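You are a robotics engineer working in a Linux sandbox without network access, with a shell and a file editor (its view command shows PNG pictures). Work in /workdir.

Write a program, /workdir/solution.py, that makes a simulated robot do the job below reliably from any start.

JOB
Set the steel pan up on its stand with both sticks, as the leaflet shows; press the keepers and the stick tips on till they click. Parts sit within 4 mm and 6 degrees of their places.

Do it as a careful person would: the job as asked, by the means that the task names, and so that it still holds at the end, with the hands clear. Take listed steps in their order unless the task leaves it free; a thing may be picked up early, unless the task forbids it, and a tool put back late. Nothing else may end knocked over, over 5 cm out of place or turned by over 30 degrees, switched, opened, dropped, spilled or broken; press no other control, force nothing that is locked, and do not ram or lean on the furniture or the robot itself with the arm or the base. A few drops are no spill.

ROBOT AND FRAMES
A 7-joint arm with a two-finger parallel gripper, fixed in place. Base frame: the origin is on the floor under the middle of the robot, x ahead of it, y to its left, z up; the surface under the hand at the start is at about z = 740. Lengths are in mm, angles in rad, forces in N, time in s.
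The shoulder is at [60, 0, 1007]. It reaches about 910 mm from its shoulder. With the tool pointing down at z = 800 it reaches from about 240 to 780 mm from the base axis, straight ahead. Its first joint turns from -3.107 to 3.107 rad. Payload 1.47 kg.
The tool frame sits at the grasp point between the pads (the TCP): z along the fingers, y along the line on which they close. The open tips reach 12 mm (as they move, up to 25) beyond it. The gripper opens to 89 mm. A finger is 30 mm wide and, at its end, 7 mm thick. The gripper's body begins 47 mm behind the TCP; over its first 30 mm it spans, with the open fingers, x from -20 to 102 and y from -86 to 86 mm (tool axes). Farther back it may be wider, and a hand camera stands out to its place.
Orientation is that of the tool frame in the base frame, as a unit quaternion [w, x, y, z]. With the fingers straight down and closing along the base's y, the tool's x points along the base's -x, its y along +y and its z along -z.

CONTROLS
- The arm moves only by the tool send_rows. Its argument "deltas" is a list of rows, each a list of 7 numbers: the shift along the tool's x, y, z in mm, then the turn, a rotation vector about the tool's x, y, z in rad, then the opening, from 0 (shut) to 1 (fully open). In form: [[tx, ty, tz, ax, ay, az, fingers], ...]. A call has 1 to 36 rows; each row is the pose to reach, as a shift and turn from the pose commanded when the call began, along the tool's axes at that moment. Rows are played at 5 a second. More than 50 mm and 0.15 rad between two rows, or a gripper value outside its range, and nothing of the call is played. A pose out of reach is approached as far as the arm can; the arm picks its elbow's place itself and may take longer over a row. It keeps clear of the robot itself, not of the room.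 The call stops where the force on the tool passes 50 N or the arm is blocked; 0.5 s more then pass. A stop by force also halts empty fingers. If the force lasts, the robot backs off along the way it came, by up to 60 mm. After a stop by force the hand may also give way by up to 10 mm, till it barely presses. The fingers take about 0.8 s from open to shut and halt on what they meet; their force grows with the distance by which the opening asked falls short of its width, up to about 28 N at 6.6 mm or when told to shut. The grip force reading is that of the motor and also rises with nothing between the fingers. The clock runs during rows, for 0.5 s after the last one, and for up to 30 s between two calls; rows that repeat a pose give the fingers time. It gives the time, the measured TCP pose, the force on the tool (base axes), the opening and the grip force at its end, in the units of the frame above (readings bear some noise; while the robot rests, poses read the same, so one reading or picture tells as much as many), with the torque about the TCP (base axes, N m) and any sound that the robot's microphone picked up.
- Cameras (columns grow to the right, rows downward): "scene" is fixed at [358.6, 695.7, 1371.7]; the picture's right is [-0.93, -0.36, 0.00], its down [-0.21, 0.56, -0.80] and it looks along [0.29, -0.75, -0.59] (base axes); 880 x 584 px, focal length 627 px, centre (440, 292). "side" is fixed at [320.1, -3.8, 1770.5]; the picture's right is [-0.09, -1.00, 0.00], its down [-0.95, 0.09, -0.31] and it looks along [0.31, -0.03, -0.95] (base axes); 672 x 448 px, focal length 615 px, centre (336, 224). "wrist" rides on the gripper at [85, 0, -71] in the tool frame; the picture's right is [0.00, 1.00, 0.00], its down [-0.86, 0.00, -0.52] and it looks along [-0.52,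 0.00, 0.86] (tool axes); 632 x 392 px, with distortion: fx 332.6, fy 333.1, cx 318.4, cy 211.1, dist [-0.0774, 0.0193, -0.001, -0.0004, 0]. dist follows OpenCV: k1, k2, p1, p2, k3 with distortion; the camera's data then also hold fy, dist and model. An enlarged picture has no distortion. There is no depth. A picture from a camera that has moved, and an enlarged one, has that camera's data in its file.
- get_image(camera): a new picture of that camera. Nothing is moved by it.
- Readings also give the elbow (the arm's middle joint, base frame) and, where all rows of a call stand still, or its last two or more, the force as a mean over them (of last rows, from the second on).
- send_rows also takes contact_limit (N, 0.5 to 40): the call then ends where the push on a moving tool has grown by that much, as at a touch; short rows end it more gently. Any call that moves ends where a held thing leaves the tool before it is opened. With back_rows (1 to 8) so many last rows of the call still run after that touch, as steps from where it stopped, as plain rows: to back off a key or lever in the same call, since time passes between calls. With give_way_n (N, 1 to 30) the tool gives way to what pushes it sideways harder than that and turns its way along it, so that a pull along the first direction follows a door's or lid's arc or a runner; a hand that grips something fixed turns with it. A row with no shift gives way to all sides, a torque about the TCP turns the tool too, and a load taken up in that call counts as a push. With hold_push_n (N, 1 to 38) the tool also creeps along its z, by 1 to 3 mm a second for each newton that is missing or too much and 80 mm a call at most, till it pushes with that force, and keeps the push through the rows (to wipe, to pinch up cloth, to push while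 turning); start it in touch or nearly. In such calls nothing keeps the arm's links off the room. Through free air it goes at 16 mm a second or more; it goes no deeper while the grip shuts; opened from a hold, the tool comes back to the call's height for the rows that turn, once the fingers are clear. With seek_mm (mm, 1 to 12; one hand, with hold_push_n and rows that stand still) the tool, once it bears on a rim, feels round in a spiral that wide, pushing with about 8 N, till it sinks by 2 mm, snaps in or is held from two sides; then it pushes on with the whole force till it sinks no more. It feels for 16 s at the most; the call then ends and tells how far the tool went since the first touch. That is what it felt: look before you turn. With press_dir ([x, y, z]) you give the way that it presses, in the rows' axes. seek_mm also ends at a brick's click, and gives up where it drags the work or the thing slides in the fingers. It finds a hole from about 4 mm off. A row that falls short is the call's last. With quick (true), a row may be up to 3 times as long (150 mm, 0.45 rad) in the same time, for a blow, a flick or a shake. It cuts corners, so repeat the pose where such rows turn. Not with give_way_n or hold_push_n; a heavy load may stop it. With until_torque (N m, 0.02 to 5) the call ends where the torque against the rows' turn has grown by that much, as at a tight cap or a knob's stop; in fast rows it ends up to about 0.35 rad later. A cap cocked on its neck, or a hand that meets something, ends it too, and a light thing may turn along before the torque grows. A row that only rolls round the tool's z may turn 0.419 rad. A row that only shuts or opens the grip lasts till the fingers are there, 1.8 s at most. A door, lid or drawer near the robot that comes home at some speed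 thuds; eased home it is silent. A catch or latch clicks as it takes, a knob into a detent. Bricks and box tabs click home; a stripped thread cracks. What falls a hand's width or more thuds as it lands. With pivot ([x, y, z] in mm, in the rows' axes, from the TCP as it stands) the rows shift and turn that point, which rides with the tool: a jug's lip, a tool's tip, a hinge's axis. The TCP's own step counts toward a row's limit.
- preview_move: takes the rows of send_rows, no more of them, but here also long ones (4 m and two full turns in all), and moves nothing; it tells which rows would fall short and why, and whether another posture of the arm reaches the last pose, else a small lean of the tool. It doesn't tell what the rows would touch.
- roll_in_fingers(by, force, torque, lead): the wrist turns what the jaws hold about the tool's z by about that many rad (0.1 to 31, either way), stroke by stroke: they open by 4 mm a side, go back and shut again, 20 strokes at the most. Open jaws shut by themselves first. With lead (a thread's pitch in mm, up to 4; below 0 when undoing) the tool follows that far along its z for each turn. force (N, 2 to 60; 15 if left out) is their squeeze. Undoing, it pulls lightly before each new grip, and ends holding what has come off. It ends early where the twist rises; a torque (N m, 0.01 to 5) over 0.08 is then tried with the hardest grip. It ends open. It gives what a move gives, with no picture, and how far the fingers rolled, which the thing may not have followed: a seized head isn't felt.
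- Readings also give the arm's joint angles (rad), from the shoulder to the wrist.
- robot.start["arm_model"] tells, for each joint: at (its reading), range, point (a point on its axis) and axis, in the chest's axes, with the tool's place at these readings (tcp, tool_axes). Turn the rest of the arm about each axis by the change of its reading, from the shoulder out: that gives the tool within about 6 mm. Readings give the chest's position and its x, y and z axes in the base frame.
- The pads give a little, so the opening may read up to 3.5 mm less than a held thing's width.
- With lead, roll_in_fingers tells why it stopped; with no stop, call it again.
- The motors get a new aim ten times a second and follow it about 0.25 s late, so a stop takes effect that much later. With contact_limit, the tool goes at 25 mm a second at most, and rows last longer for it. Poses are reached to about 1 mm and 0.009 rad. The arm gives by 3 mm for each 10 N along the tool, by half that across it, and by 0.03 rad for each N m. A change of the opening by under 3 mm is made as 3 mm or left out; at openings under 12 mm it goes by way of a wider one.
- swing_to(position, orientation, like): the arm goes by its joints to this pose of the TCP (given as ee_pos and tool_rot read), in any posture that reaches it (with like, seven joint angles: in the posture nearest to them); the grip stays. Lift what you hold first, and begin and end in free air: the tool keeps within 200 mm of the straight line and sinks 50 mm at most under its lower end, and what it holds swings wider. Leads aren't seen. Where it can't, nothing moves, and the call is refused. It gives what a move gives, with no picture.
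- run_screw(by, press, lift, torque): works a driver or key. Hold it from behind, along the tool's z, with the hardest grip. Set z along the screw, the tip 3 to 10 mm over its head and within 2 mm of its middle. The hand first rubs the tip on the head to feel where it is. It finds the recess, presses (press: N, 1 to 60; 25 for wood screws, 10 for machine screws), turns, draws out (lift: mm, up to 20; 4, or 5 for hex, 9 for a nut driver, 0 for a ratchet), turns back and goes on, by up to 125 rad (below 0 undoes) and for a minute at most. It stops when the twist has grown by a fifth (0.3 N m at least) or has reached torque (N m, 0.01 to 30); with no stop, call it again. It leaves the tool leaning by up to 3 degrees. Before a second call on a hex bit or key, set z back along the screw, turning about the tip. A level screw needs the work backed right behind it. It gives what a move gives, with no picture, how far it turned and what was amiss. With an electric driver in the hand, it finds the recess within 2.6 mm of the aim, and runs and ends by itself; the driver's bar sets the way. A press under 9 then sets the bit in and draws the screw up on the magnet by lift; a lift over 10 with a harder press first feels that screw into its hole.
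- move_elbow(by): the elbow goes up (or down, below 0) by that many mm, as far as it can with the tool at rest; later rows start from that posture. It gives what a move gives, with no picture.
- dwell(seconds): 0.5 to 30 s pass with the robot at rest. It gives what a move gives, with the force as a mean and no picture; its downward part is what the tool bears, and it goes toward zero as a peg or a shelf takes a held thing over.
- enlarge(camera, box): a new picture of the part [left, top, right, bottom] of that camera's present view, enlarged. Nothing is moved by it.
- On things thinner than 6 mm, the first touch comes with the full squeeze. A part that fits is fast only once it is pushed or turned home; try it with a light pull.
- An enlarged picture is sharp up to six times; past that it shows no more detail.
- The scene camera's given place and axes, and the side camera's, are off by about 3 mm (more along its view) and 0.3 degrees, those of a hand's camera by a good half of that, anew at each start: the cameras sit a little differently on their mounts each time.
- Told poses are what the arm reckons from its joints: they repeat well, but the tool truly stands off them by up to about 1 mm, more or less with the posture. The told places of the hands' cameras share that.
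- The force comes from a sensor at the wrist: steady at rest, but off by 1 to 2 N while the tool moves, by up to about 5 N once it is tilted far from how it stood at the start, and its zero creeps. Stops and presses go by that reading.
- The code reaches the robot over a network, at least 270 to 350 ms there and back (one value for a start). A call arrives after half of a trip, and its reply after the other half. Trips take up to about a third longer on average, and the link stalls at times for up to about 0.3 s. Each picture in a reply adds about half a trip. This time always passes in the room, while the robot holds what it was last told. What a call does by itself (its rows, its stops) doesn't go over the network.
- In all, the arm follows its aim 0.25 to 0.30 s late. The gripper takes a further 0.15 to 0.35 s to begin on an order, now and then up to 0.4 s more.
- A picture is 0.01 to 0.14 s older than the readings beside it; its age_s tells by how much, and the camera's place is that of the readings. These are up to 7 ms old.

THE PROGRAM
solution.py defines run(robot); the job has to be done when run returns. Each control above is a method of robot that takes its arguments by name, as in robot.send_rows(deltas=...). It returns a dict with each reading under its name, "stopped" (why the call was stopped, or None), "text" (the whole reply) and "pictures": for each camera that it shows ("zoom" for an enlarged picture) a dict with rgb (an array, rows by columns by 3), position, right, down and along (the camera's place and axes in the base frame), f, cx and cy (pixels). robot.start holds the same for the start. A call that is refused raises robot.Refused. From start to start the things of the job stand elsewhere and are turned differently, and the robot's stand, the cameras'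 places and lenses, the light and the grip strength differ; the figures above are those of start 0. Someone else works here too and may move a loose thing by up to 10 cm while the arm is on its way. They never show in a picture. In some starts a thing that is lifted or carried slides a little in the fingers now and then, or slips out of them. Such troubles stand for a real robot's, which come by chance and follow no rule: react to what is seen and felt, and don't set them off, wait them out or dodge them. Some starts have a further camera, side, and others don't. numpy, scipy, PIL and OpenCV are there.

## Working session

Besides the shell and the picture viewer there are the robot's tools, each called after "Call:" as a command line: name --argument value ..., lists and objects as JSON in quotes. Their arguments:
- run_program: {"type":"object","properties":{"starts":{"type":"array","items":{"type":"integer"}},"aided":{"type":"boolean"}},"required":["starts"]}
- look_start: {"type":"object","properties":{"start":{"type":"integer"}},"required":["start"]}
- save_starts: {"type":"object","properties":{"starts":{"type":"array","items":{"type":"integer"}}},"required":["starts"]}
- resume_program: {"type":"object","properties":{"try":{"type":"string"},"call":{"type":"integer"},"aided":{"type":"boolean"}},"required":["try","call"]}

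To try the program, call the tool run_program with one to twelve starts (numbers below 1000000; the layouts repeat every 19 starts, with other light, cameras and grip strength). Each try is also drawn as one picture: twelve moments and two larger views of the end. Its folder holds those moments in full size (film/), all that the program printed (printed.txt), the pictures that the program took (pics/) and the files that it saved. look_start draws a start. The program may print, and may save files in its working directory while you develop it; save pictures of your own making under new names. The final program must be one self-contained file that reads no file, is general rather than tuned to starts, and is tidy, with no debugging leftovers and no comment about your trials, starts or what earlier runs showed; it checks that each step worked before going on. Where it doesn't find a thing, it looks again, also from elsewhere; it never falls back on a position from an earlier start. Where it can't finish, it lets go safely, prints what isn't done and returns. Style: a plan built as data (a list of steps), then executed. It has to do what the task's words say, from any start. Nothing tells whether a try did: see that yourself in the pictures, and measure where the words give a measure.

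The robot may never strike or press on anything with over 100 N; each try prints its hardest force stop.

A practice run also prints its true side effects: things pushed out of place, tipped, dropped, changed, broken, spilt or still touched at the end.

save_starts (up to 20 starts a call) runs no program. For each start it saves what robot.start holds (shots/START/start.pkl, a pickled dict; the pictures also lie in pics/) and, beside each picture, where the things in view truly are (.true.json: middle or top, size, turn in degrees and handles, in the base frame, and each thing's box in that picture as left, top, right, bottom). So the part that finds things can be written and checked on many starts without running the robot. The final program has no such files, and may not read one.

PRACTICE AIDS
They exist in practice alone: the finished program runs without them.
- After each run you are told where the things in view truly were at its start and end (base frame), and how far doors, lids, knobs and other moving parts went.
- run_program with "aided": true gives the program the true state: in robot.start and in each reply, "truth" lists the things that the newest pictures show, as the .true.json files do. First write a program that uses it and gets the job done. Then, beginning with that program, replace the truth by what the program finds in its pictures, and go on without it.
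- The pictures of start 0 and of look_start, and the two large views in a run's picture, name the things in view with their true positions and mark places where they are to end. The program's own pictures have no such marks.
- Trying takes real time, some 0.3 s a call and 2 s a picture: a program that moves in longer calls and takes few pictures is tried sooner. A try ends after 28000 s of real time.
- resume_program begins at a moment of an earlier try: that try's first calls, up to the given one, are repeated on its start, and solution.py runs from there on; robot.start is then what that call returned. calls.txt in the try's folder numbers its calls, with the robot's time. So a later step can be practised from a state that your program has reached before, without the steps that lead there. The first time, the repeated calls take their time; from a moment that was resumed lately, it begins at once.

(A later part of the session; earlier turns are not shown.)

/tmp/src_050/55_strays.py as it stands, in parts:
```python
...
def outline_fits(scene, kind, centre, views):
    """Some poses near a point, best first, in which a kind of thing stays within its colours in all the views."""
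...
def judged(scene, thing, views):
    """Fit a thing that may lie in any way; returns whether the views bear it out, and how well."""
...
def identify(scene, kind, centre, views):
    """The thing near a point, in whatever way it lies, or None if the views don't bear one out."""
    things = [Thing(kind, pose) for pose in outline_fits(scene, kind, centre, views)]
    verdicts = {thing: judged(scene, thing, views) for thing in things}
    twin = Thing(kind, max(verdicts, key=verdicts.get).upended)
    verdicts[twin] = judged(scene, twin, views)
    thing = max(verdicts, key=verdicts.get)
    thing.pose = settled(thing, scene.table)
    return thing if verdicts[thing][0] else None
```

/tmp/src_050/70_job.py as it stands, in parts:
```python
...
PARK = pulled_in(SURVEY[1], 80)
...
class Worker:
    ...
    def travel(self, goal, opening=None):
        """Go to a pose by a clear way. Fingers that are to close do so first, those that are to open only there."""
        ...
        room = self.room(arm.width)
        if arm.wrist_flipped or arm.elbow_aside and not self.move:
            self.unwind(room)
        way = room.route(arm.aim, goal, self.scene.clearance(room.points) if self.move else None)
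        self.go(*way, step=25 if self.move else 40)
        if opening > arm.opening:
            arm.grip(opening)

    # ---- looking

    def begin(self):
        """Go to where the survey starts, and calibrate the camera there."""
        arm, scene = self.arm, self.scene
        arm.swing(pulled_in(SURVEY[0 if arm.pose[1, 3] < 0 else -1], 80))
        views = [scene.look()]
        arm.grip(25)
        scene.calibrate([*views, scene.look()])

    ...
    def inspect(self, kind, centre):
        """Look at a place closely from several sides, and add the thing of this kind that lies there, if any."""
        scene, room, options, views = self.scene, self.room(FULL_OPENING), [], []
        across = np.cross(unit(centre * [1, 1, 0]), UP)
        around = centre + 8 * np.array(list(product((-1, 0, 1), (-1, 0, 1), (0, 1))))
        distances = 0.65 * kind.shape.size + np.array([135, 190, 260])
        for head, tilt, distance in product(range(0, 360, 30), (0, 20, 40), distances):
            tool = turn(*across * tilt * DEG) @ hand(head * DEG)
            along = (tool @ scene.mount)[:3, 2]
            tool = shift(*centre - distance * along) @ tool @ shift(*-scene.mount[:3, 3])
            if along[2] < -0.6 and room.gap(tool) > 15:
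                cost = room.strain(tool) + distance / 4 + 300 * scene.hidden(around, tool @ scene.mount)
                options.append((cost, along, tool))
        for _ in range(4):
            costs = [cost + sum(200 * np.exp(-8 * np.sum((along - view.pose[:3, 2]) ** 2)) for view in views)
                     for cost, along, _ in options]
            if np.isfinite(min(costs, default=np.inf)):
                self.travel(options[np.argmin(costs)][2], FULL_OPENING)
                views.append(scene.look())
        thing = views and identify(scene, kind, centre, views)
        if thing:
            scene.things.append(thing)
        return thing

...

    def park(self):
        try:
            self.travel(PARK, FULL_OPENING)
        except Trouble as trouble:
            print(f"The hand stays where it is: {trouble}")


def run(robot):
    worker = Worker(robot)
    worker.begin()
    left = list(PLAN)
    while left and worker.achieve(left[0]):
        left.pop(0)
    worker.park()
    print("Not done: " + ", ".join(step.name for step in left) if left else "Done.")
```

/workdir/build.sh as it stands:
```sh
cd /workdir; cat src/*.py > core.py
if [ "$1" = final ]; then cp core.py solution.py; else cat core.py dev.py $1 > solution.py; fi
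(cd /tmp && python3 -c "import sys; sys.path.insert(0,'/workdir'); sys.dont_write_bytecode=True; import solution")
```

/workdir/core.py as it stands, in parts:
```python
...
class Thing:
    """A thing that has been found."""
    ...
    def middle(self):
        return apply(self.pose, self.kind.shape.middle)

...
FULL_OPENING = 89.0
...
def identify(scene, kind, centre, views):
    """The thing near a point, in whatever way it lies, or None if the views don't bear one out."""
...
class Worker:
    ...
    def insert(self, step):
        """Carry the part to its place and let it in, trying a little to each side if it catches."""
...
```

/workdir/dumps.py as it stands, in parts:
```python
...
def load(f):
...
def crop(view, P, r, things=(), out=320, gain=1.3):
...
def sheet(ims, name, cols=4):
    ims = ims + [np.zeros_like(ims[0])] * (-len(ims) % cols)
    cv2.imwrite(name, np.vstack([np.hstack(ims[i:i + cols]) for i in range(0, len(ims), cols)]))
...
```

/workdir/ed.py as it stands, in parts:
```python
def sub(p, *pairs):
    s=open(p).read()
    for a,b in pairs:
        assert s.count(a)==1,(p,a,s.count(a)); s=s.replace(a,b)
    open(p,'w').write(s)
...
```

```bash
cd /workdir; bash build.sh; grep -nE "PATCHES|IDENT|TRUTH|TROUBLE|chose|PERFORM" runs/050_start221/log.txt | cut -c1-260 | head -40; ls runs/050_start221/patch*; cat > /tmp/v.py <<'E'
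import sys; sys.path.insert(0,'/workdir')
from dumps import *
s,vs,k,c=load('runs/050_start221/ident021.pkl')
t=identify(s,k,c,vs)
ims=[]
for v in vs:
    im=crop(v,np.array([690,-43,746.]),170,[(k.shape,t.pose)],out=500); ims.append(im)
sheet(ims,'/tmp/a.png',2)
E
python3 /tmp/v.py
```

```text
6:PERFORM right fork post  cpu 1
19:  chose grip 1 cost 9 open 34 [694. 257. 905.] tilt 7 cam +0.1 j [0.  1.1 0.4] over 0 -> seat [ 584. -178.  912.] tilt 7 cam +0.1 j [0.1 0.9 0.4] over 0
61:PERFORM left fork post  cpu 10
62:  chose grip 1 cost 7 open 34 [691. 317. 905.] tilt 7 cam +0.1 j [0.1 1.2 0.4] over 0 -> seat [582.  46. 914.] tilt 7 cam +0.1 j [0.  0.8 0.1] over 0
103:PERFORM brace  cpu 12
104:  chose grip 0 cost 17 open 42 [715. -66. 770.] tilt 27 cam +0.5 j [0.6 1.  1.9] over 0 -> seat [583. -92. 822.] tilt 27 cam +0.5 j [0.6 0.9 2. ] over 0
130:  TROUBLE in insert the brace has left the fingers
131:  TROUBLE in perform the brace has left the fingers
139:PERFORM brace  cpu 13
152:  PATCHES brace [[672.0, 43.0, 849.0], [683.0, -57.0, 793.0]]
166:  IDENT [21, 22, 23, 24] brace near [672.  43. 849.] -> (array([692. , -43.1, 759.9]), 'up', array([0.01, 0.76, 0.65]), 'z axis', array([0.76, 0.06, 0.65])) 2.5s 0.74/63 0.28/-172 0.37/-105 0.16/-200 0.13/-176 0.25/-137 0.13/-257 0.26/-133 0.76/66
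167:  TRUTH [([692.0, -43.0, 746.0], 0)]
183:  chose grip 0 cost 440 SKEW 0 45 7 open 55 [699. -69. 789.] tilt 18 cam +0.3 j [0.4 0.9 1.4] over 0 -> REST up [0. 0. 1.] [ 430. -165.  772.] tilt 27 cam +0.5 j [1.  0.5 2.1] over 0
194:  TROUBLE in pick the brace is not where it was
195:  TROUBLE in perform the brace is not where it was
203:PERFORM brace  cpu 27
216:  PATCHES brace [[672.0, 44.0, 849.0], [683.0, -57.0, 792.0]]
230:  IDENT [35, 36, 37, 38] brace near [672.  44. 849.] -> (array([692. , -43.1, 760.2]), 'up', array([-0.01,  0.77,  0.64]), 'z axis', array([0.77, 0.07, 0.64])) 2.5s 0.72/48 0.36/-139 0.17/-202 0.18/-141 0.23/-237 0.24/-115 0.10/-172 0.09/-241 0.74/54
231:  TRUTH [([692.0, -43.0, 746.0], 0)]
252:  chose grip 2 cost 456 SKEW 0 45 0 open 52 [695. -44. 781.] tilt 9 cam +0.1 j [0.2 1.  1.4] over 0 -> REST up [0. 0. 1.] [ 430. -140.  770.] tilt 10 cam +0.2 j [0.4 0.4 1.6] over 0
263:  TROUBLE in pick the brace is not where it was
264:  TROUBLE in perform the brace is not where it was
272:PERFORM brace  cpu 41
285:  PATCHES brace [[672.0, 42.0, 849.0], [683.0, -57.0, 793.0]]
304:  IDENT [49, 50, 51, 52] brace near [672.  42. 849.] -> (array([691.8, -44.3, 759.8]), 'up', array([-0.01, -0.76, -0.65]), 'z axis', array([-0.76, -0.07, -0.65])) 2.4s 0.77/78 0.28/-159 0.22/-223 0.14/-211 0.18/-139 0.23/-128 0.09/-265 0.12/-215 0.79/89
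305:  TRUTH [([692.0, -43.0, 746.0], 0)]
321:  chose grip 7 cost 761 SKEW 0 45 0 open 47 [689. -45. 781.] tilt 4 cam -0.0 j [0.  1.  1.7] over 0 -> REST up [0. 1. 1.] [ 389. -161.  779.] tilt 35 cam +0.0 j [1.3 0.6 0.7] over 0
332:  TROUBLE in pick the brace is not where it was
333:  TROUBLE in perform the brace is not where it was
341:PERFORM brace  cpu 55
354:  PATCHES brace [[671.0, 43.0, 850.0], [683.0, -59.0, 794.0]]
368:  IDENT [63, 64, 65, 66] brace near [671.  43. 850.] -> (array([692.4, -44.7, 765.9]), 'up', array([0.05, 0.76, 0.65]), 'z axis', array([0.76, 0.02, 0.65])) 2.2s 0.71/58 0.24/-156 0.26/-209 0.16/-167 0.16/-209 0.28/-95 0.25/-135 0.06/-305 0.72/61
369:  TRUTH [([692.0, -43.0, 746.0], 0)]
385:  chose grip 1 cost 448 SKEW 0 -45 0 open 64 [697. -59. 788.] tilt 22 cam +0.3 j [0.4 1.2 1.7] over 0 -> REST up [0. 0. 1.] [ 430. -125.  772.] tilt 27 cam +0.5 j [0.9 0.6 2.2] over 0
393:  TROUBLE in pick the brace is not where it was
394:  TROUBLE in perform the brace is not where it was
402:PERFORM brace  cpu 69
415:  PATCHES brace [[672.0, 42.0, 849.0], [683.0, -58.0, 793.0]]
429:  IDENT [76, 77, 78, 79] brace near [672.  42. 849.] -> (array([692. , -44.6, 760.1]), 'up', array([-0.01,  0.78,  0.62]), 'z axis', array([0.78, 0.07, 0.62])) 2.4s 0.77/76 0.36/-155 0.21/-237 0.20/-148 0.11/-285 0.23/-143 0.10/-238 0.11/-320 0.74/60
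430:  TRUTH [([692.0, -43.0, 746.0], 0)]
runs/050_start221/patch020_ace.pkl
runs/050_start221/patch034_ace.pkl
runs/050_start221/patch048_ace.pkl
runs/050_start221/patch062_ace.pkl
runs/050_start221/patch075_ace.pkl
runs/050_start221/patch089_ace.pkl
runs/050_start221/patch102_ace.pkl
runs/050_start221/patch135_ace.pkl
runs/050_start221/patch148_ace.pkl
runs/050_start221/patch162_ace.pkl
runs/050_start221/patch175_ace.pkl
```

View /tmp/a.png

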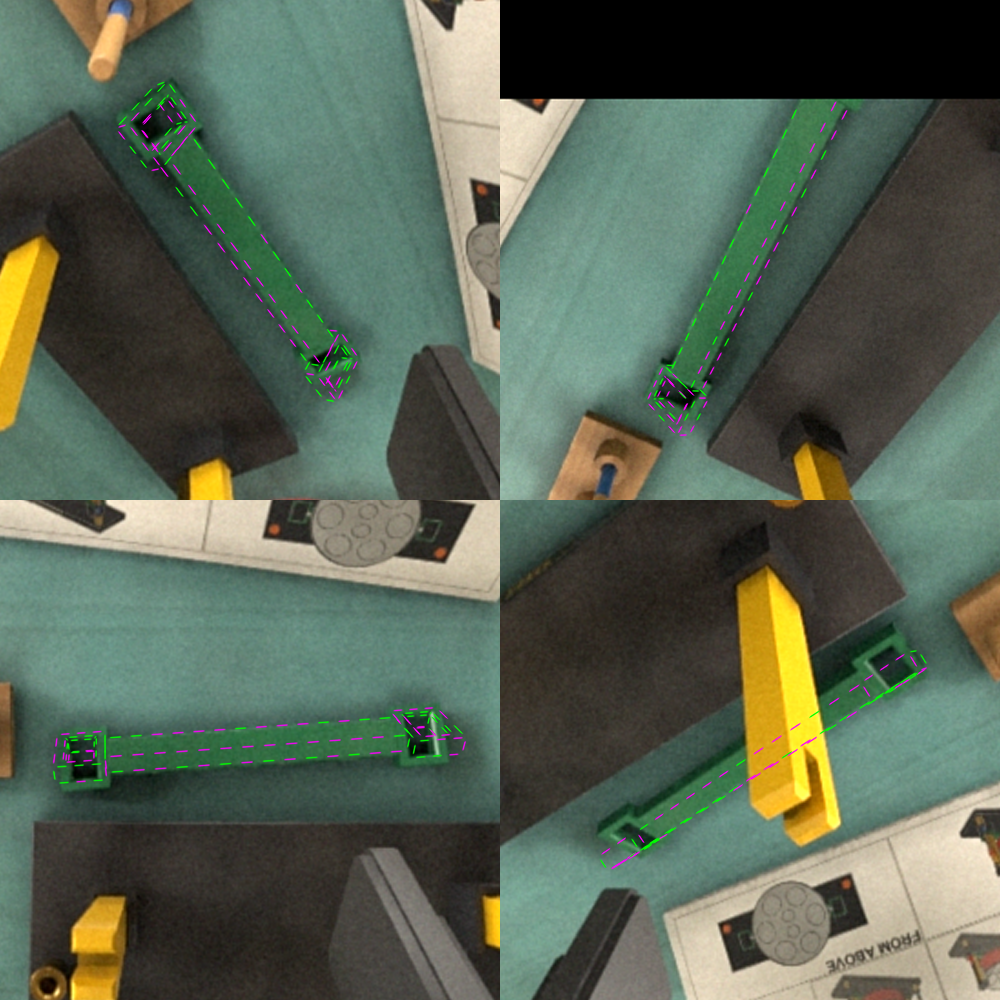

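```bash
cd /workdir; cat > /tmp/e.py <<'E'
import sys; sys.path.insert(0,'/workdir')
from ed import *
sub('src/55_strays.py', ('''    things = [Thing(kind, pose) for pose in outline_fits(scene, kind, centre, views)]
    verdicts = {thing: judged(scene, thing, views) for thing in things}
    twin = Thing(kind, max(verdicts, key=verdicts.get).upended)
    verdicts[twin] = judged(scene, twin, views)
''','''    verdicts = {}
    for _ in range(3):
        things = [Thing(kind, pose) for pose in outline_fits(scene, kind, centre, views)]
        verdicts |= {thing: judged(scene, thing, views) for thing in things}
        thing = max(verdicts, key=verdicts.get)
        if np.linalg.norm(thing.middle - centre) < 20 or not verdicts[thing][0]:
            break
        centre = thing.middle
    twin = Thing(kind, thing.upended)
    verdicts[twin] = judged(scene, twin, views)
'''))
E
python3 /tmp/e.py; bash build.sh; python3 --version; OMP_NUM_THREADS=1 timeout 570 python3 t_ident.py '04*' '05*'
```

```text
Python 3.13.15
044_start201/ident066 stick [712. 41. 745.] t90 sup 0.97/87 col 0.88 truth ([714.0, 44.0, 745.0], 90)
044_start202/ident137 k tip [423. 121. 750.] t90 sup 0.83/43 col 0.95 truth ([423.0, 121.0, 749.0], 87)
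044_start207/ident120 k tip [595. 23. 767.] t77 sup 0.75/16 col 0.90 truth ([595.0, 25.0, 769.0], 87)
045_start201/ident139 stick None truth ([568.0, -187.0, 828.0], 1)
045_start201/ident156 stick None truth ([560.0, -71.0, 868.0], 71)
045_start201/ident192 stick None truth ([568.0, -187.0, 828.0], 1)
046_start214/ident030 brace None truth ([677.0, -32.0, 758.0], 45)
047_start217/ident016 brace [ 406. -105. 746.] t0 sup 0.88/390 col 0.96 truth ([405.0, -104.0, 746.0], 180)
050_start221/ident176 brace [692. -45. 761.] t130 sup 0.53/-7 col 0.81 truth ([692.0, -43.0, 746.0], 0)
050_start223/ident021 brace [661. -40. 747.] t1 sup 0.84/293 col 0.88 truth ([661.0, -41.0, 746.0], 0)
050_start223/ident056 pan None truth ([434.0, -134.0, 802.0], 7)
236 dumps, 5 none
```

```bash
cd /workdir; cat > /tmp/v.py <<'E'
import sys; sys.path.insert(0,'/workdir')
from dumps import *
import core
old=core.judged
def j(scene,t,views):
    r=old(scene,t,views); print('   ',t.middle.round(),t.pose[2,:3].round(2),r); return r
core.judged=j
ims=[]
for f,P in (('050_start221/ident176',[690,-43,746.]),('050_start223/ident056',[434,-134,802.]),('046_start214/ident030',[677,-32,758.])):
    s,vs,k,c=load('runs/%s.pkl'%f); print(f,c)
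    t=identify(s,k,c,vs)
    for v in vs:
        im=crop(v,np.array(P),170,[(k.shape,t.pose)] if t else [],out=330); ims.append(im)
sheet(ims,'/tmp/a.png',4)
E
python3 /tmp/v.py; grep -nE "PATCHES|IDENT|TRUTH|TROUBLE" runs/050_start223/log.txt | cut -c1-220 | head -30
```

```text
050_start221/ident176 [671.91  42.8  849.31]
    [693. -44. 755.] [0.02 0.78 0.62] (np.False_, np.float64(51.971641975724545))
    [685.  16. 761.] [-0.05  0.93  0.37] (np.False_, np.float64(-134.22389544600642))
    [646. -32. 767.] [-0.17  0.03  0.99] (np.False_, np.float64(-253.07741701670827))
    [613. -31. 761.] [ 0.    0.99 -0.11] (np.False_, np.float64(-131.32804530752492))
    [628.  -9. 814.] [0.54 0.83 0.13] (np.False_, np.float64(-196.46626667122544))
    [593.  52. 826.] [-0.61  0.64  0.46] (np.False_, np.float64(-147.825551044952))
    [607.  16. 842.] [-0.48  0.87 -0.08] (np.False_, np.float64(-181.36216355164464))
    [603. -15. 818.] [-0.26 -0.02  0.97] (np.False_, np.float64(-383.64328138840193))
    [692. -45. 748.] [ 0.02 -0.77 -0.64] (np.True_, np.float64(55.02681575823721))
050_start223/ident056 [ 462.96 -106.11  776.46]
    [ 437. -132.  809.] [-0.07 -0.    1.  ] (np.False_, np.float64(56.00824773433601))
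    [ 454. -130.  794.] [-0.07  0.02  1.  ] (np.False_, np.float64(-274.9551367487223))
    [ 433. -133.  815.] [-0.07 -0.04 -1.  ] (np.False_, np.float64(-25.089228071942102))
046_start214/ident030 [672.54 -46.36 792.25]
    [677. -32. 748.] [ 0.01 -0.07  1.  ] (np.False_, np.float64(94.37816447478235))
    [675. -32. 754.] [-0.    0.89  0.45] (np.False_, np.float64(92.59481839021517))
    [670. -34. 759.] [0.   0.88 0.47] (np.False_, np.float64(-67.10767203073951))
    [ 590. -148.  815.] [-0.53  0.66  0.53] (np.False_, np.float64(-113.84357190721015))
    [ 587. -127.  778.] [-0.29 -0.    0.96] (np.False_, np.float64(-215.8439429125724))
    [692.  25. 963.] [-0.46 -0.09  0.89] (np.False_, np.float64(-132.22449897088896))
    [ 612. -130.  888.] [-0.92  0.39 -0.03] (np.False_, np.float64(-124.17906259164687))
    [659. -77. 843.] [-0.68  0.62  0.39] (np.False_, np.float64(-300.09811518857447))
    [677. -32. 747.] [ 0.02  0.05 -1.  ] (np.False_, np.float64(70.32119240703395))
130:  TROUBLE in insert the brace has left the fingers
131:  TROUBLE in perform the brace has left the fingers
152:  PATCHES brace [[654.0, -61.0, 793.0], [648.0, 51.0, 868.0]]
167:  IDENT [21, 22, 23, 24] brace near [654. -61. 793.] -> (array([660.9, -40.2, 747.2]), 'up', array([-0.  , -0.03,  1.  ]), 'z axis', array([ 0.03, -0.01,  1.  ])) 2.3s 0.85/298 0.52/11 0.24/-164 0.19/-172 0.19/-138 0
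168:  TRUTH [([661.0, -41.0, 746.0], 0)]
190:  TROUBLE in set_down the brace has left the fingers
191:  TROUBLE in perform the brace has left the fingers
212:  PATCHES brace [[722.0, -39.0, 762.0], [748.0, 84.0, 825.0]]
227:  IDENT [30, 31, 32, 33] brace near [722. -39. 762.] -> (array([739.4,  -8.2, 746. ]), 'up', array([ 0., -0.,  1.]), 'z axis', array([-0.,  0.,  1.])) 2.3s 0.91/396 0.56/5 0.34/-126 0.21/-214 0.38/-61 0.20/-252 0.24/
228:  TRUTH [([739.0, -8.0, 746.0], 0)]
301:  TROUBLE in insert the pan has left the fingers
302:  TROUBLE in perform the pan has left the fingers
328:  PATCHES pan [[462.0, -104.0, 777.0]]
347:  TROUBLE in inspect the pose is out of reach
348:  TROUBLE in look_around the pose is out of reach
349:  TROUBLE in perform the pose is out of reach
367:  PATCHES pan [[462.0, -104.0, 777.0]]
386:  TROUBLE in inspect the pose is out of reach
387:  TROUBLE in look_around the pose is out of reach
388:  TROUBLE in perform the pose is out of reach
406:  PATCHES pan [[463.0, -106.0, 776.0]]
425:  IDENT [56, 57, 58, 59] pan near [ 463. -106.  776.] -> None 1.6s 0.52/30 0.36/-175 0.48/-20
426:  TRUTH [([434.0, -134.0, 802.0], 7)]
447:  PATCHES pan [[449.0, -134.0, 797.0], [763.0, -582.0, 816.0], [278.0, -283.0, 828.0], [280.0, 286.0, 828.0], [859.0, 1.0, 820.0]]
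462:  IDENT [65, 66, 67, 68] pan near [ 449. -134.  797.] -> (array([ 434.8, -133.3,  802.3]), 'up', array([-0.  , -0.13,  0.99]), 'z axis', array([-0.13,  0.  ,  0.99])) 1.3s 0.91/564 0.33/-193 0.49/-8
463:  TRUTH [([434.0, -134.0, 802.0], 7)]
```

View /tmp/a.png

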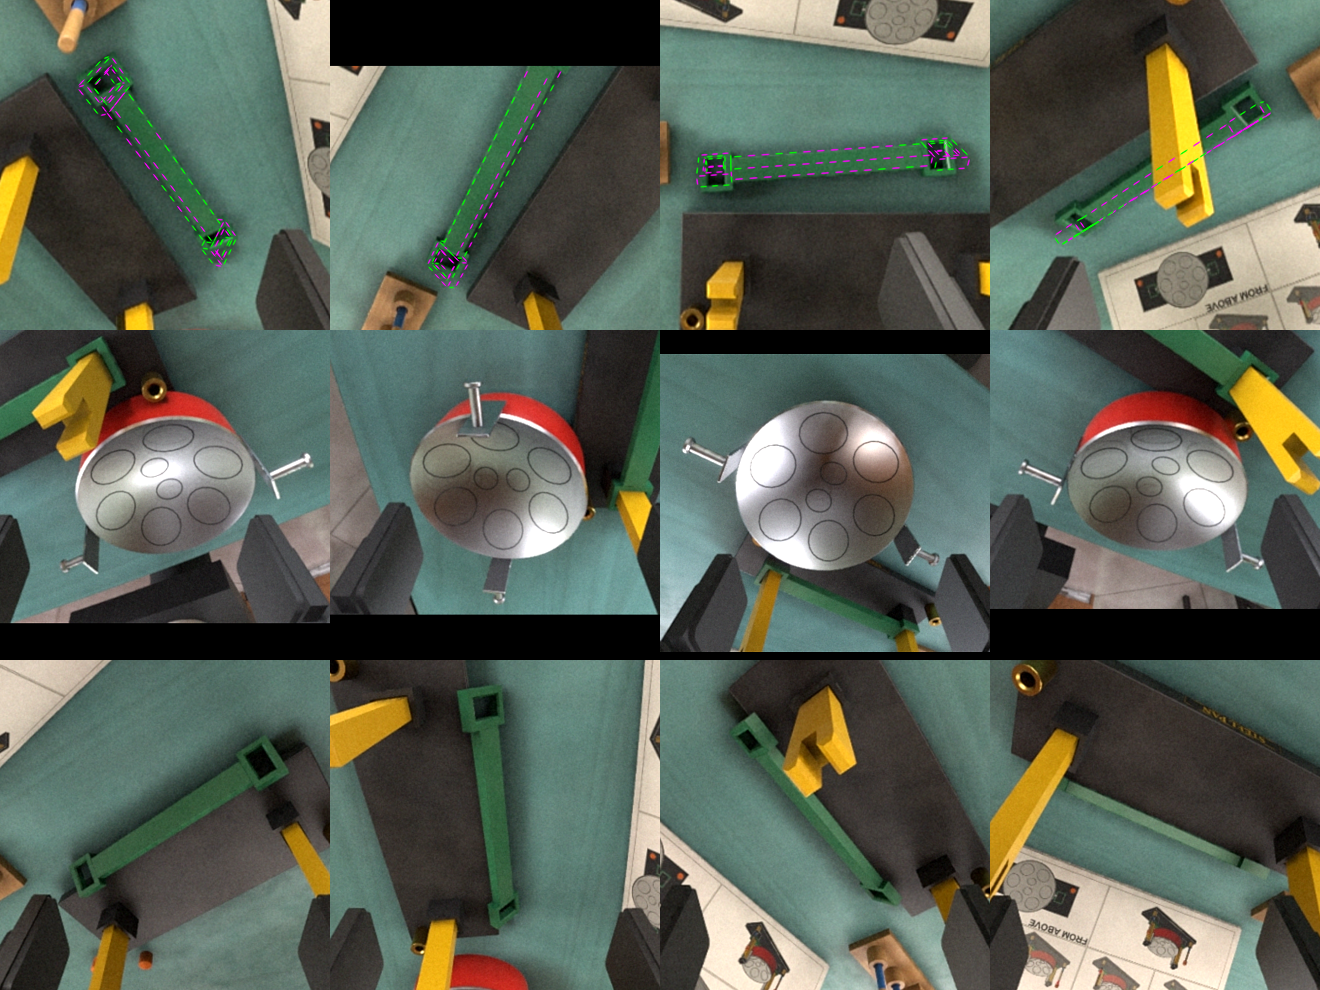

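```bash
cd /workdir; cat > /tmp/e.py <<'E'
import sys; sys.path.insert(0,'/workdir')
from ed import *
sub('src/55_strays.py', ('''< 20 or not verdicts[thing][0]:''','''< 15 or verdicts[thing][1] < 0:'''))
E
python3 /tmp/e.py; bash build.sh; OMP_NUM_THREADS=1 timeout 570 python3 t_ident.py '04*' '05*'; sed -n 328,350p runs/050_start223/log.txt | cut -c1-330
```

```text
044_start201/ident066 stick [712. 41. 745.] t90 sup 0.97/87 col 0.88 truth ([714.0, 44.0, 745.0], 90)
044_start202/ident137 k tip [423. 121. 750.] t90 sup 0.83/43 col 0.95 truth ([423.0, 121.0, 749.0], 87)
044_start207/ident120 k tip [595. 23. 767.] t77 sup 0.75/16 col 0.90 truth ([595.0, 25.0, 769.0], 87)
045_start201/ident139 stick None truth ([568.0, -187.0, 828.0], 1)
045_start201/ident156 stick None truth ([560.0, -71.0, 868.0], 71)
045_start201/ident192 stick None truth ([568.0, -187.0, 828.0], 1)
047_start217/ident016 brace [ 406. -105. 746.] t0 sup 0.88/390 col 0.96 truth ([405.0, -104.0, 746.0], 180)
050_start223/ident021 brace [661. -40. 747.] t1 sup 0.84/293 col 0.88 truth ([661.0, -41.0, 746.0], 0)
236 dumps, 3 none
  PATCHES pan [[462.0, -104.0, 777.0]]
INSPECT pan  cpu 32
UNWIND  cpu 33
  route [[490, 0, 1080]] gap 30
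  mv 369s [489.6, 0.4, 1080.3] F [-0.2, -0.1, 0.0] M [0.01, -0.02, -0.03] w 88.7 0.2 j [-0.5  0.4  0.3  0.8 -0.3]  
  err [-0.4  0.4  0.3] [0.22 0.02 0.06]
  mv 371s [489.5, -0.3, 1080.1] F [0.0, -0.1, 0.0] M [0.0, -0.01, -0.03] w 88.7 0.0 j [-0.6  0.5  0.5  0.9 -0.4]  
  route [[535, -106, 965]] gap 30
  mv 373s [535.6, -107.2, 966.0] F [0.0, 0.1, 0.4] M [0.0, -0.04, 0.0] w 88.7 0.0 j [-0.8  0.6 -0.1  1.1 -0.2]  
  err [ 1.1 -0.7  0.5] [-0.23  0.23 -0.11]
  route [[513, -119, 966], [491, -130, 966], [468, -142, 966], [446, -154, 966], [424, -166, 965]] gap 30
  mv 378s [424.3, -166.3, 965.7] F [-0.1, 0.3, 0.0] M [-0.04, -0.02, 0.0] w 88.7 0.0 j [-1.   0.6  0.2  1.1  1.5]  
  err [ 0.1 -0.1  0.2] [ 0.21 -0.14 -0.  ]
  route [[425, -152, 966], [425, -138, 966], [425, -124, 966], [426, -110, 966], [426, -97, 966], [427, -83, 966], [427, -69, 966], [427, -55, 965], [428, -41, 965]] gap 30
  mv 387s [427.9, -40.0, 965.0] F [0.2, 0.4, -0.2] M [-0.04, 0.01, -0.01] w 88.7 0.0 j [-0.3  0.2  0.1  1.1 -2.3]  
  err [ 0.2  0.8 -0.5] [-0.06 -0.1   0.  ]
  route [[419, -49, 962], [410, -58, 959], [401, -66, 956], [392, -75, 953], [383, -83, 950], [374, -91, 947], [365, -100, 944], [357, -108, 941], [348, -117, 938], [339, -125, 935]] gap 30
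  mv 396s [347.8, -117.2, 938.0] F [0.2, -0.3, -0.3] M [0.04, 0.01, -0.01] w 88.7 0.0 j [-1.   0.5  0.7  1.   1.2]  
  mv 397s [348.0, -117.0, 938.3] F [0.1, 0.0, 0.0] M [0.0, -0.01, -0.02] w 88.7 0.0 j [-1.   0.5  0.7  1.   1.2]  ["out of reach, approached as far as the arm can: row 1 (row 1: the arm would meet the robot's body; short by 3.0 mm and 0.105 rad)"]
  TROUBLE in inspect the pose is out of reach
  TROUBLE in look_around the pose is out of reach
  TROUBLE in perform the pose is out of reach
STATE 148 recover
```

```bash
cd /workdir; cat > /tmp/e.py <<'E'
import sys; sys.path.insert(0,'/workdir')
from ed import *
sub('src/70_job.py', ('''                self.travel(options[np.argmin(costs)][2], FULL_OPENING)
''','''                self.head_for(options[np.argmin(costs)][2])
'''), ('''    def park(self):
        try:
            self.travel(PARK, FULL_OPENING)
        except Trouble as trouble:
            print(f"The hand stays where it is: {trouble}")

''',''), ('''    # ---- looking
''','''    def head_for(self, goal):
        """Take the open hand to a pose, or as far towards it as it gets."""
        try:
            self.travel(goal, FULL_OPENING)
        except Trouble as trouble:
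            print(f"The hand stops short: {trouble}")

    # ---- looking
'''), ('worker.park()','worker.head_for(PARK)'))
E
python3 /tmp/e.py; tail -22 src/70_job.py; bash build.sh; cat summ.sh; awk 'length>120' src/*.py
```

```text
        """Work at a step till it is done or there is no more to try; returns which."""
        planner = Planner(self.scene)
        for _ in range(ATTEMPTS):
            try:
                if self.perform(step, planner):
                    return True
            except Trouble as trouble:
                print(f"{step.name}: {trouble}")
                if isinstance(trouble, DeadEnd):
                    return False
                self.recover()
        return False


def run(robot):
    worker = Worker(robot)
    worker.begin()
    left = list(PLAN)
    while left and worker.achieve(left[0]):
        left.pop(0)
    worker.head_for(PARK)
    print("Not done: " + ", ".join(step.name for step in left) if left else "Done.")
#!/bin/bash
# summ.sh NNN : compact digest of the logs of one run_program call
for d in $(ls -d /workdir/runs/$1_start* | sort -t t -k3 -n); do
  echo "== ${d##*/} short:$(grep SHORT $d/log.txt | awk '{printf " %.0f",$2}') snaps $(grep -c 'heard.*snap' $d/log.txt) maxF $(grep -o 'F \[[^]]*\]' $d/log.txt | tr -d 'F[],' | awk '{f=sqrt($1*$1+$2*$2+$3*$3); if(f>m)m=f} END{printf "%.0f",m}')"
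  grep -E " NO |heard|stopped|reach|TROUBLE in (pick|insert|check|press|look|put|recover)" $d/log.txt | grep -v -E "sup 0.00|touch|snap" | sed -E 's/ M \[[^]]*\]//' | cut -c1-${2:-170} | head -${3:-8}
done
```

Call:
run_program --starts '[1010,1011,1012,1013,1014,1015,1016,1017,1018,1019,1020,1021]' --aided false

```text
start 1010: the program ran to its end; ended at 495 s after 208 calls; force stops 0; side effects: none; picture: runs/051_start1010/film.png
truly, at the start (base frame, mm): steel pan plinth middle [585.0, -26.0, 766.0], turned -98.0 degrees; yellow fork post middle [736.0, 380.0, 835.0], turned -97.0 degrees; pan stick middle [722.0, 256.0, 819.0], turned -97.0 degrees; yellow fork post middle [729.0, 320.0, 835.0], turned -97.0 degrees; pan stick middle [715.0, 201.0, 819.0], turned -97.0 degrees; green brace middle [745.0, -66.0, 746.0], turned -77.0 degrees; steel pan middle [653.0, -356.0, 791.0], turned -29.0 degrees; black keeper middle [632.0, 374.0, 748.0], turned -103.0 degrees; orange stick tip middle [590.0, 255.0, 750.0], turned -94.0 degrees; black keeper middle [538.0, 301.0, 748.0], turned -101.0 degrees; orange stick tip middle [519.0, 214.0, 750.0], turned -70.0 degrees; post holder middle [726.0, 291.0, 758.0], turned -97.0 degrees
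truly, at the end (base frame, mm): steel pan plinth middle [585.0, -26.0, 766.0], turned -98.0 degrees; yellow fork post middle [601.0, 85.0, 843.0], turned -98.0 degrees; pan stick middle [568.0, 126.0, 827.0], turned -158.0 degrees; yellow fork post middle [570.0, -137.0, 843.0], turned -98.0 degrees; pan stick middle [526.0, -167.0, 827.0], turned -98.0 degrees; green brace middle [586.0, -26.0, 798.0], turned -98.0 degrees; steel pan middle [585.0, -26.0, 869.0], turned 82.0 degrees; black keeper middle [601.0, 85.0, 923.0], turned -98.0 degrees; orange stick tip middle [569.0, 126.0, 890.0], turned 168.0 degrees; black keeper middle [570.0, -137.0, 923.0], turned 82.0 degrees; orange stick tip middle [526.0, -167.0, 889.0], turned -94.0 degrees
Done.

start 1011: the program ran to its end; ended at 567 s after 228 calls; force stops 0; side effects: none; picture: runs/051_start1011/film.png
truly, at the start (base frame, mm): steel pan plinth middle [581.0, -33.0, 766.0], turned -100.0 degrees; yellow fork post middle [776.0, 337.0, 835.0], turned -103.0 degrees; pan stick middle [746.0, 215.0, 819.0], turned -103.0 degrees; yellow fork post middle [762.0, 278.0, 835.0], turned -103.0 degrees; pan stick middle [734.0, 162.0, 819.0], turned -103.0 degrees; green brace middle [725.0, -39.0, 746.0], turned -98.0 degrees; steel pan middle [558.0, -340.0, 791.0], turned -9.0 degrees; black keeper middle [642.0, 362.0, 748.0], turned -93.0 degrees; orange stick tip middle [543.0, 192.0, 750.0], turned -75.0 degrees; black keeper middle [549.0, 258.0, 748.0], turned -103.0 degrees; orange stick tip middle [633.0, 177.0, 750.0], turned -91.0 degrees; post holder middle [755.0, 249.0, 758.0], turned -103.0 degrees
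truly, at the end (base frame, mm): steel pan plinth middle [581.0, -33.0, 766.0], turned -100.0 degrees; yellow fork post middle [601.0, 78.0, 843.0], turned -100.0 degrees; pan stick middle [570.0, 119.0, 827.0], turned -160.0 degrees; yellow fork post middle [561.0, -143.0, 843.0], turned -100.0 degrees; pan stick middle [518.0, -172.0, 827.0], turned -101.0 degrees; green brace middle [581.0, -33.0, 798.0], turned -100.0 degrees; steel pan middle [581.0, -31.0, 869.0], turned 80.0 degrees; black keeper middle [601.0, 78.0, 923.0], turned -100.0 degrees; orange stick tip middle [570.0, 119.0, 890.0], turned -115.0 degrees; black keeper middle [561.0, -143.0, 923.0], turned 81.0 degrees; orange stick tip middle [518.0, -172.0, 890.0], turned -102.0 degrees
left keeper: the keeper is not where it was
Done.

start 1012: the program ran to its end; ended at 512 s after 214 calls; force stops 0; side effects: none; picture: runs/051_start1012/film.png
truly, at the start (base frame, mm): steel pan plinth middle [608.0, -30.0, 766.0], turned -84.0 degrees; yellow fork post middle [711.0, 364.0, 835.0], turned -88.0 degrees; pan stick middle [716.0, 239.0, 819.0], turned -88.0 degrees; yellow fork post middle [714.0, 304.0, 835.0], turned -88.0 degrees; pan stick middle [719.0, 184.0, 819.0], turned -88.0 degrees; green brace middle [731.0, -17.0, 746.0], turned -89.0 degrees; steel pan middle [640.0, -335.0, 791.0], turned 4.0 degrees; black keeper middle [535.0, 395.0, 748.0], turned -107.0 degrees; orange stick tip middle [523.0, 176.0, 750.0], turned -116.0 degrees; black keeper middle [499.0, 329.0, 748.0], turned -75.0 degrees; orange stick tip middle [499.0, 109.0, 750.0], turned -108.0 degrees
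truly, at the end (base frame, mm): steel pan plinth middle [608.0, -30.0, 766.0], turned -84.0 degrees; yellow fork post middle [597.0, 82.0, 843.0], turned -84.0 degrees; pan stick middle [556.0, 113.0, 827.0], turned -129.0 degrees; yellow fork post middle [620.0, -141.0, 843.0], turned -84.0 degrees; pan stick middle [585.0, -181.0, 827.0], turned -84.0 degrees; green brace middle [608.0, -30.0, 798.0], turned -84.0 degrees; steel pan middle [608.0, -29.0, 869.0], turned 96.0 degrees; black keeper middle [597.0, 82.0, 923.0], turned -85.0 degrees; orange stick tip middle [585.0, -181.0, 889.0], turned -65.0 degrees; black keeper middle [620.0, -141.0, 923.0], turned 96.0 degrees; orange stick tip middle [556.0, 113.0, 890.0], turned 47.0 degrees
Done.

start 1013: the program ran to its end; ended at 558 s after 227 calls; force stops 0; side effects: none; picture: runs/051_start1013/film.png
truly, at the start (base frame, mm): steel pan plinth middle [605.0, -30.0, 766.0], turned -77.0 degrees; yellow fork post middle [712.0, 415.0, 835.0], turned -93.0 degrees; pan stick middle [706.0, 290.0, 819.0], turned -93.0 degrees; yellow fork post middle [709.0, 355.0, 835.0], turned -93.0 degrees; pan stick middle [703.0, 235.0, 819.0], turned -93.0 degrees; green brace middle [776.0, -30.0, 746.0], turned -86.0 degrees; steel pan middle [611.0, -365.0, 791.0], turned 25.0 degrees; black keeper middle [562.0, 416.0, 748.0], turned -109.0 degrees; orange stick tip middle [590.0, 283.0, 750.0], turned -112.0 degrees; black keeper middle [609.0, 337.0, 748.0], turned -63.0 degrees; orange stick tip middle [516.0, 182.0, 750.0], turned -126.0 degrees
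truly, at the end (base frame, mm): steel pan plinth middle [605.0, -30.0, 766.0], turned -77.0 degrees; yellow fork post middle [579.0, 79.0, 843.0], turned -77.0 degrees; pan stick middle [534.0, 106.0, 827.0], turned -137.0 degrees; yellow fork post middle [630.0, -139.0, 843.0], turned -76.0 degrees; pan stick middle [601.0, -183.0, 827.0], turned -77.0 degrees; green brace middle [604.0, -30.0, 798.0], turned -77.0 degrees; steel pan middle [605.0, -29.0, 869.0], turned 103.0 degrees; black keeper middle [579.0, 79.0, 923.0], turned 103.0 degrees; orange stick tip middle [534.0, 106.0, 890.0], turned 171.0 degrees; black keeper middle [630.0, -139.0, 923.0], turned 103.0 degrees; orange stick tip middle [601.0, -183.0, 889.0], turned -158.0 degrees
pan: the pan is not where it was
Done.

start 1014: the program ran to its end; ended at 581 s after 243 calls; force stops 0; side effects: none; picture: runs/051_start1014/film.png
truly, at the start (base frame, mm): steel pan plinth middle [621.0, -26.0, 766.0], turned -97.0 degrees; yellow fork post middle [750.0, 392.0, 835.0], turned -111.0 degrees; pan stick middle [705.0, 276.0, 819.0], turned -111.0 degrees; yellow fork post middle [729.0, 336.0, 835.0], turned -111.0 degrees; pan stick middle [686.0, 224.0, 819.0], turned -111.0 degrees; green brace middle [753.0, -35.0, 746.0], turned -91.0 degrees; steel pan middle [593.0, -374.0, 791.0], turned -17.0 degrees; black keeper middle [484.0, 390.0, 748.0], turned -55.0 degrees; orange stick tip middle [576.0, 282.0, 750.0], turned -100.0 degrees; black keeper middle [485.0, 212.0, 748.0], turned -80.0 degrees; orange stick tip middle [506.0, 93.0, 750.0], turned -111.0 degrees; post holder middle [718.0, 308.0, 758.0], turned -111.0 degrees
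truly, at the end (base frame, mm): steel pan plinth middle [621.0, -26.0, 766.0], turned -97.0 degrees; yellow fork post middle [634.0, 85.0, 843.0], turned -97.0 degrees; pan stick middle [600.0, 125.0, 827.0], turned -166.0 degrees; yellow fork post middle [608.0, -137.0, 843.0], turned -96.0 degrees; pan stick middle [566.0, -169.0, 827.0], turned -111.0 degrees; green brace middle [621.0, -26.0, 798.0], turned -97.0 degrees; steel pan middle [621.0, -26.0, 869.0], turned 83.0 degrees; black keeper middle [634.0, 85.0, 923.0], turned -97.0 degrees; orange stick tip middle [600.0, 125.0, 889.0], turned 1.0 degrees; black keeper middle [608.0, -137.0, 923.0], turned 84.0 degrees; orange stick tip middle [566.0, -169.0, 890.0], turned 167.0 degrees
left stick tip: the stick tip has left the fingers
Done.

start 1015: the program ran to its end; ended at 599 s after 236 calls; force stops 0; side effects: none; picture: runs/051_start1015/film.png
truly, at the start (base frame, mm): steel pan plinth middle [590.0, -17.0, 766.0], turned -91.0 degrees; yellow fork post middle [737.0, 394.0, 835.0], turned -102.0 degrees; pan stick middle [711.0, 272.0, 819.0], turned -102.0 degrees; yellow fork post middle [725.0, 336.0, 835.0], turned -102.0 degrees; pan stick middle [699.0, 218.0, 819.0], turned -102.0 degrees; green brace middle [739.0, -21.0, 746.0], turned -103.0 degrees; steel pan middle [603.0, -299.0, 791.0], turned 4.0 degrees; black keeper middle [544.0, 276.0, 748.0], turned -59.0 degrees; orange stick tip middle [686.0, 157.0, 750.0], turned -71.0 degrees; black keeper middle [609.0, 339.0, 748.0], turned -65.0 degrees; orange stick tip middle [514.0, 187.0, 750.0], turned -115.0 degrees; post holder middle [718.0, 306.0, 758.0], turned -102.0 degrees
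truly, at the end (base frame, mm): steel pan plinth middle [590.0, -17.0, 766.0], turned -91.0 degrees; yellow fork post middle [592.0, 96.0, 843.0], turned -91.0 degrees; pan stick middle [554.0, 132.0, 827.0], turned -151.0 degrees; yellow fork post middle [589.0, -129.0, 843.0], turned -91.0 degrees; pan stick middle [550.0, -164.0, 827.0], turned -91.0 degrees; green brace middle [591.0, -16.0, 798.0], turned 89.0 degrees; steel pan middle [590.0, -16.0, 869.0], turned 89.0 degrees; black keeper middle [589.0, -129.0, 923.0], turned -91.0 degrees; orange stick tip middle [550.0, -164.0, 889.0], turned -72.0 degrees; black keeper middle [592.0, 96.0, 923.0], turned -91.0 degrees; orange stick tip middle [554.0, 132.0, 889.0], turned 94.0 degrees
pan: the pan is not where it was
Done.

start 1016: the program ran to its end; ended at 537 s after 215 calls; force stops 0; side effects: none; picture: runs/051_start1016/film.png
truly, at the start (base frame, mm): steel pan plinth middle [581.0, -59.0, 766.0], turned -71.0 degrees; yellow fork post middle [684.0, 369.0, 835.0], turned -84.0 degrees; pan stick middle [698.0, 245.0, 819.0], turned -84.0 degrees; yellow fork post middle [691.0, 310.0, 835.0], turned -84.0 degrees; pan stick middle [705.0, 191.0, 819.0], turned -84.0 degrees; green brace middle [769.0, -20.0, 746.0], turned -98.0 degrees; steel pan middle [578.0, -379.0, 791.0], turned 7.0 degrees; black keeper middle [528.0, 276.0, 748.0], turned -62.0 degrees; orange stick tip middle [586.0, 269.0, 750.0], turned -109.0 degrees; black keeper middle [472.0, 306.0, 748.0], turned -87.0 degrees; orange stick tip middle [521.0, 210.0, 750.0], turned -68.0 degrees
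truly, at the end (base frame, mm): steel pan plinth middle [581.0, -59.0, 766.0], turned -71.0 degrees; yellow fork post middle [545.0, 47.0, 843.0], turned -71.0 degrees; pan stick middle [497.0, 69.0, 827.0], turned -117.0 degrees; yellow fork post middle [618.0, -165.0, 843.0], turned -71.0 degrees; pan stick middle [593.0, -211.0, 827.0], turned -71.0 degrees; green brace middle [581.0, -59.0, 798.0], turned 109.0 degrees; steel pan middle [581.0, -59.0, 869.0], turned 109.0 degrees; black keeper middle [545.0, 47.0, 923.0], turned 109.0 degrees; orange stick tip middle [497.0, 69.0, 889.0], turned 179.0 degrees; black keeper middle [618.0, -165.0, 923.0], turned 109.0 degrees; orange stick tip middle [593.0, -211.0, 889.0], turned 175.0 degrees
Done.

start 1017: the program ran to its end; ended at 579 s after 238 calls; force stops 0; side effects: none; picture: runs/051_start1017/film.png
truly, at the start (base frame, mm): steel pan plinth middle [635.0, -33.0, 766.0], turned -88.0 degrees; yellow fork post middle [695.0, 377.0, 835.0], turned -81.0 degrees; pan stick middle [715.0, 253.0, 819.0], turned -81.0 degrees; yellow fork post middle [705.0, 317.0, 835.0], turned -81.0 degrees; pan stick middle [724.0, 199.0, 819.0], turned -81.0 degrees; green brace middle [777.0, -3.0, 746.0], turned -93.0 degrees; steel pan middle [631.0, -338.0, 791.0], turned 6.0 degrees; black keeper middle [486.0, 286.0, 748.0], turned -77.0 degrees; orange stick tip middle [538.0, 239.0, 750.0], turned -87.0 degrees; black keeper middle [617.0, 317.0, 748.0], turned -109.0 degrees; orange stick tip middle [487.0, 74.0, 750.0], turned -63.0 degrees
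truly, at the end (base frame, mm): steel pan plinth middle [635.0, -33.0, 766.0], turned -88.0 degrees; yellow fork post middle [630.0, 79.0, 843.0], turned -87.0 degrees; pan stick middle [591.0, 113.0, 827.0], turned -133.0 degrees; yellow fork post middle [640.0, -145.0, 843.0], turned -88.0 degrees; pan stick middle [603.0, -183.0, 827.0], turned -58.0 degrees; green brace middle [636.0, -34.0, 798.0], turned -88.0 degrees; steel pan middle [635.0, -33.0, 869.0], turned 92.0 degrees; black keeper middle [630.0, 79.0, 923.0], turned -87.0 degrees; orange stick tip middle [591.0, 113.0, 890.0], turned -175.0 degrees; black keeper middle [640.0, -145.0, 923.0], turned 92.0 degrees; orange stick tip middle [603.0, -183.0, 889.0], turned 19.0 degrees
right stick tip: the stick tip is not where it was
Done.

start 1018: the program ran to its end; ended at 614 s after 256 calls; force stops 0; side effects: none; picture: runs/051_start1018/film.png
truly, at the start (base frame, mm): steel pan plinth middle [594.0, -37.0, 766.0], turned -85.0 degrees; yellow fork post middle [729.0, 348.0, 835.0], turned -89.0 degrees; pan stick middle [732.0, 223.0, 819.0], turned -89.0 degrees; yellow fork post middle [730.0, 288.0, 835.0], turned -89.0 degrees; pan stick middle [734.0, 168.0, 819.0], turned -89.0 degrees; green brace middle [731.0, -56.0, 746.0], turned -97.0 degrees; steel pan middle [617.0, -357.0, 791.0], turned -11.0 degrees; black keeper middle [543.0, 277.0, 748.0], turned -95.0 degrees; orange stick tip middle [599.0, 287.0, 750.0], turned -56.0 degrees; black keeper middle [649.0, 344.0, 748.0], turned -48.0 degrees; orange stick tip middle [592.0, 225.0, 750.0], turned -60.0 degrees
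truly, at the end (base frame, mm): steel pan plinth middle [594.0, -37.0, 766.0], turned -85.0 degrees; yellow fork post middle [585.0, 75.0, 843.0], turned -85.0 degrees; pan stick middle [543.0, 107.0, 827.0], turned -43.0 degrees; yellow fork post middle [604.0, -149.0, 843.0], turned -85.0 degrees; pan stick middle [568.0, -188.0, 827.0], turned -70.0 degrees; green brace middle [594.0, -37.0, 798.0], turned 95.0 degrees; steel pan middle [595.0, -37.0, 869.0], turned 95.0 degrees; black keeper middle [585.0, 75.0, 923.0], turned -85.0 degrees; orange stick tip middle [543.0, 107.0, 889.0], turned -111.0 degrees; black keeper middle [604.0, -149.0, 923.0], turned -85.0 degrees; orange stick tip middle [568.0, -188.0, 889.0], turned -50.0 degrees
left stick: the stick has left the fingers
Done.

start 1019: the program ran to its end; ended at 557 s after 233 calls; force stops 0; side effects: none; picture: runs/051_start1019/film.png
truly, at the start (base frame, mm): steel pan plinth middle [584.0, -65.0, 766.0], turned -89.0 degrees; yellow fork post middle [691.0, 318.0, 835.0], turned -87.0 degrees; pan stick middle [698.0, 193.0, 819.0], turned -87.0 degrees; yellow fork post middle [694.0, 258.0, 835.0], turned -87.0 degrees; pan stick middle [701.0, 138.0, 819.0], turned -87.0 degrees; green brace middle [715.0, -40.0, 746.0], turned -89.0 degrees; steel pan middle [562.0, -388.0, 791.0], turned 17.0 degrees; black keeper middle [483.0, 243.0, 748.0], turned -125.0 degrees; orange stick tip middle [593.0, 261.0, 750.0], turned -83.0 degrees; black keeper middle [540.0, 183.0, 748.0], turned -84.0 degrees; orange stick tip middle [609.0, 204.0, 750.0], turned -58.0 degrees
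truly, at the end (base frame, mm): steel pan plinth middle [584.0, -65.0, 766.0], turned -89.0 degrees; yellow fork post middle [583.0, 47.0, 843.0], turned -90.0 degrees; pan stick middle [545.0, 82.0, 827.0], turned -135.0 degrees; yellow fork post middle [585.0, -178.0, 843.0], turned -89.0 degrees; pan stick middle [548.0, -214.0, 827.0], turned -75.0 degrees; green brace middle [585.0, -65.0, 798.0], turned -90.0 degrees; steel pan middle [585.0, -65.0, 869.0], turned 90.0 degrees; black keeper middle [585.0, -178.0, 923.0], turned 91.0 degrees; orange stick tip middle [545.0, 82.0, 889.0], turned -173.0 degrees; black keeper middle [583.0, 47.0, 923.0], turned -90.0 degrees; orange stick tip middle [548.0, -213.0, 889.0], turned -57.0 degrees
pan: the pan is not where it was
Done.

start 1020: the program ran to its end; ended at 497 s after 207 calls; force stops 0; side effects: none; picture: runs/051_start1020/film.png
truly, at the start (base frame, mm): steel pan plinth middle [587.0, -62.0, 766.0], turned -109.0 degrees; yellow fork post middle [721.0, 369.0, 835.0], turned -100.0 degrees; pan stick middle [700.0, 246.0, 819.0], turned -100.0 degrees; yellow fork post middle [711.0, 310.0, 835.0], turned -100.0 degrees; pan stick middle [691.0, 192.0, 819.0], turned -100.0 degrees; green brace middle [754.0, -86.0, 746.0], turned -94.0 degrees; steel pan middle [636.0, -376.0, 791.0], turned -8.0 degrees; black keeper middle [503.0, 346.0, 748.0], turned -119.0 degrees; orange stick tip middle [515.0, 282.0, 750.0], turned -109.0 degrees; black keeper middle [559.0, 222.0, 748.0], turned -62.0 degrees; orange stick tip middle [614.0, 212.0, 750.0], turned -67.0 degrees
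truly, at the end (base frame, mm): steel pan plinth middle [587.0, -62.0, 766.0], turned -109.0 degrees; yellow fork post middle [625.0, 44.0, 843.0], turned -109.0 degrees; pan stick middle [602.0, 91.0, 828.0], turned -169.0 degrees; yellow fork post middle [551.0, -167.0, 843.0], turned -109.0 degrees; pan stick middle [502.0, -189.0, 827.0], turned -109.0 degrees; green brace middle [588.0, -62.0, 798.0], turned 71.0 degrees; steel pan middle [588.0, -61.0, 869.0], turned 71.0 degrees; black keeper middle [625.0, 44.0, 923.0], turned -109.0 degrees; orange stick tip middle [604.0, 91.0, 889.0], turned -59.0 degrees; black keeper middle [551.0, -167.0, 923.0], turned 71.0 degrees; orange stick tip middle [502.0, -189.0, 890.0], turned -85.0 degrees
Done.

start 1021: the program ran to its end; ended at 512 s after 206 calls; force stops 0; side effects: none; picture: runs/051_start1021/film.png
truly, at the start (base frame, mm): steel pan plinth middle [577.0, -26.0, 766.0], turned -93.0 degrees; yellow fork post middle [710.0, 392.0, 835.0], turned -94.0 degrees; pan stick middle [701.0, 267.0, 819.0], turned -94.0 degrees; yellow fork post middle [706.0, 332.0, 835.0], turned -94.0 degrees; pan stick middle [698.0, 212.0, 819.0], turned -94.0 degrees; green brace middle [757.0, -75.0, 746.0], turned -121.0 degrees; steel pan middle [603.0, -374.0, 791.0], turned -1.0 degrees; black keeper middle [628.0, 356.0, 748.0], turned -89.0 degrees; orange stick tip middle [482.0, 205.0, 750.0], turned -83.0 degrees; black keeper middle [627.0, 301.0, 748.0], turned -119.0 degrees; orange stick tip middle [524.0, 225.0, 750.0], turned -95.0 degrees
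truly, at the end (base frame, mm): steel pan plinth middle [577.0, -26.0, 766.0], turned -93.0 degrees; yellow fork post middle [584.0, 86.0, 843.0], turned -93.0 degrees; pan stick middle [548.0, 123.0, 827.0], turned -154.0 degrees; yellow fork post middle [571.0, -138.0, 843.0], turned -93.0 degrees; pan stick middle [531.0, -172.0, 827.0], turned -96.0 degrees; green brace middle [578.0, -27.0, 798.0], turned -93.0 degrees; steel pan middle [577.0, -26.0, 869.0], turned 87.0 degrees; black keeper middle [571.0, -138.0, 923.0], turned 87.0 degrees; orange stick tip middle [531.0, -172.0, 889.0], turned -101.0 degrees; black keeper middle [584.0, 86.0, 923.0], turned -94.0 degrees; orange stick tip middle [548.0, 123.0, 889.0], turned -174.0 degrees
Done.
```

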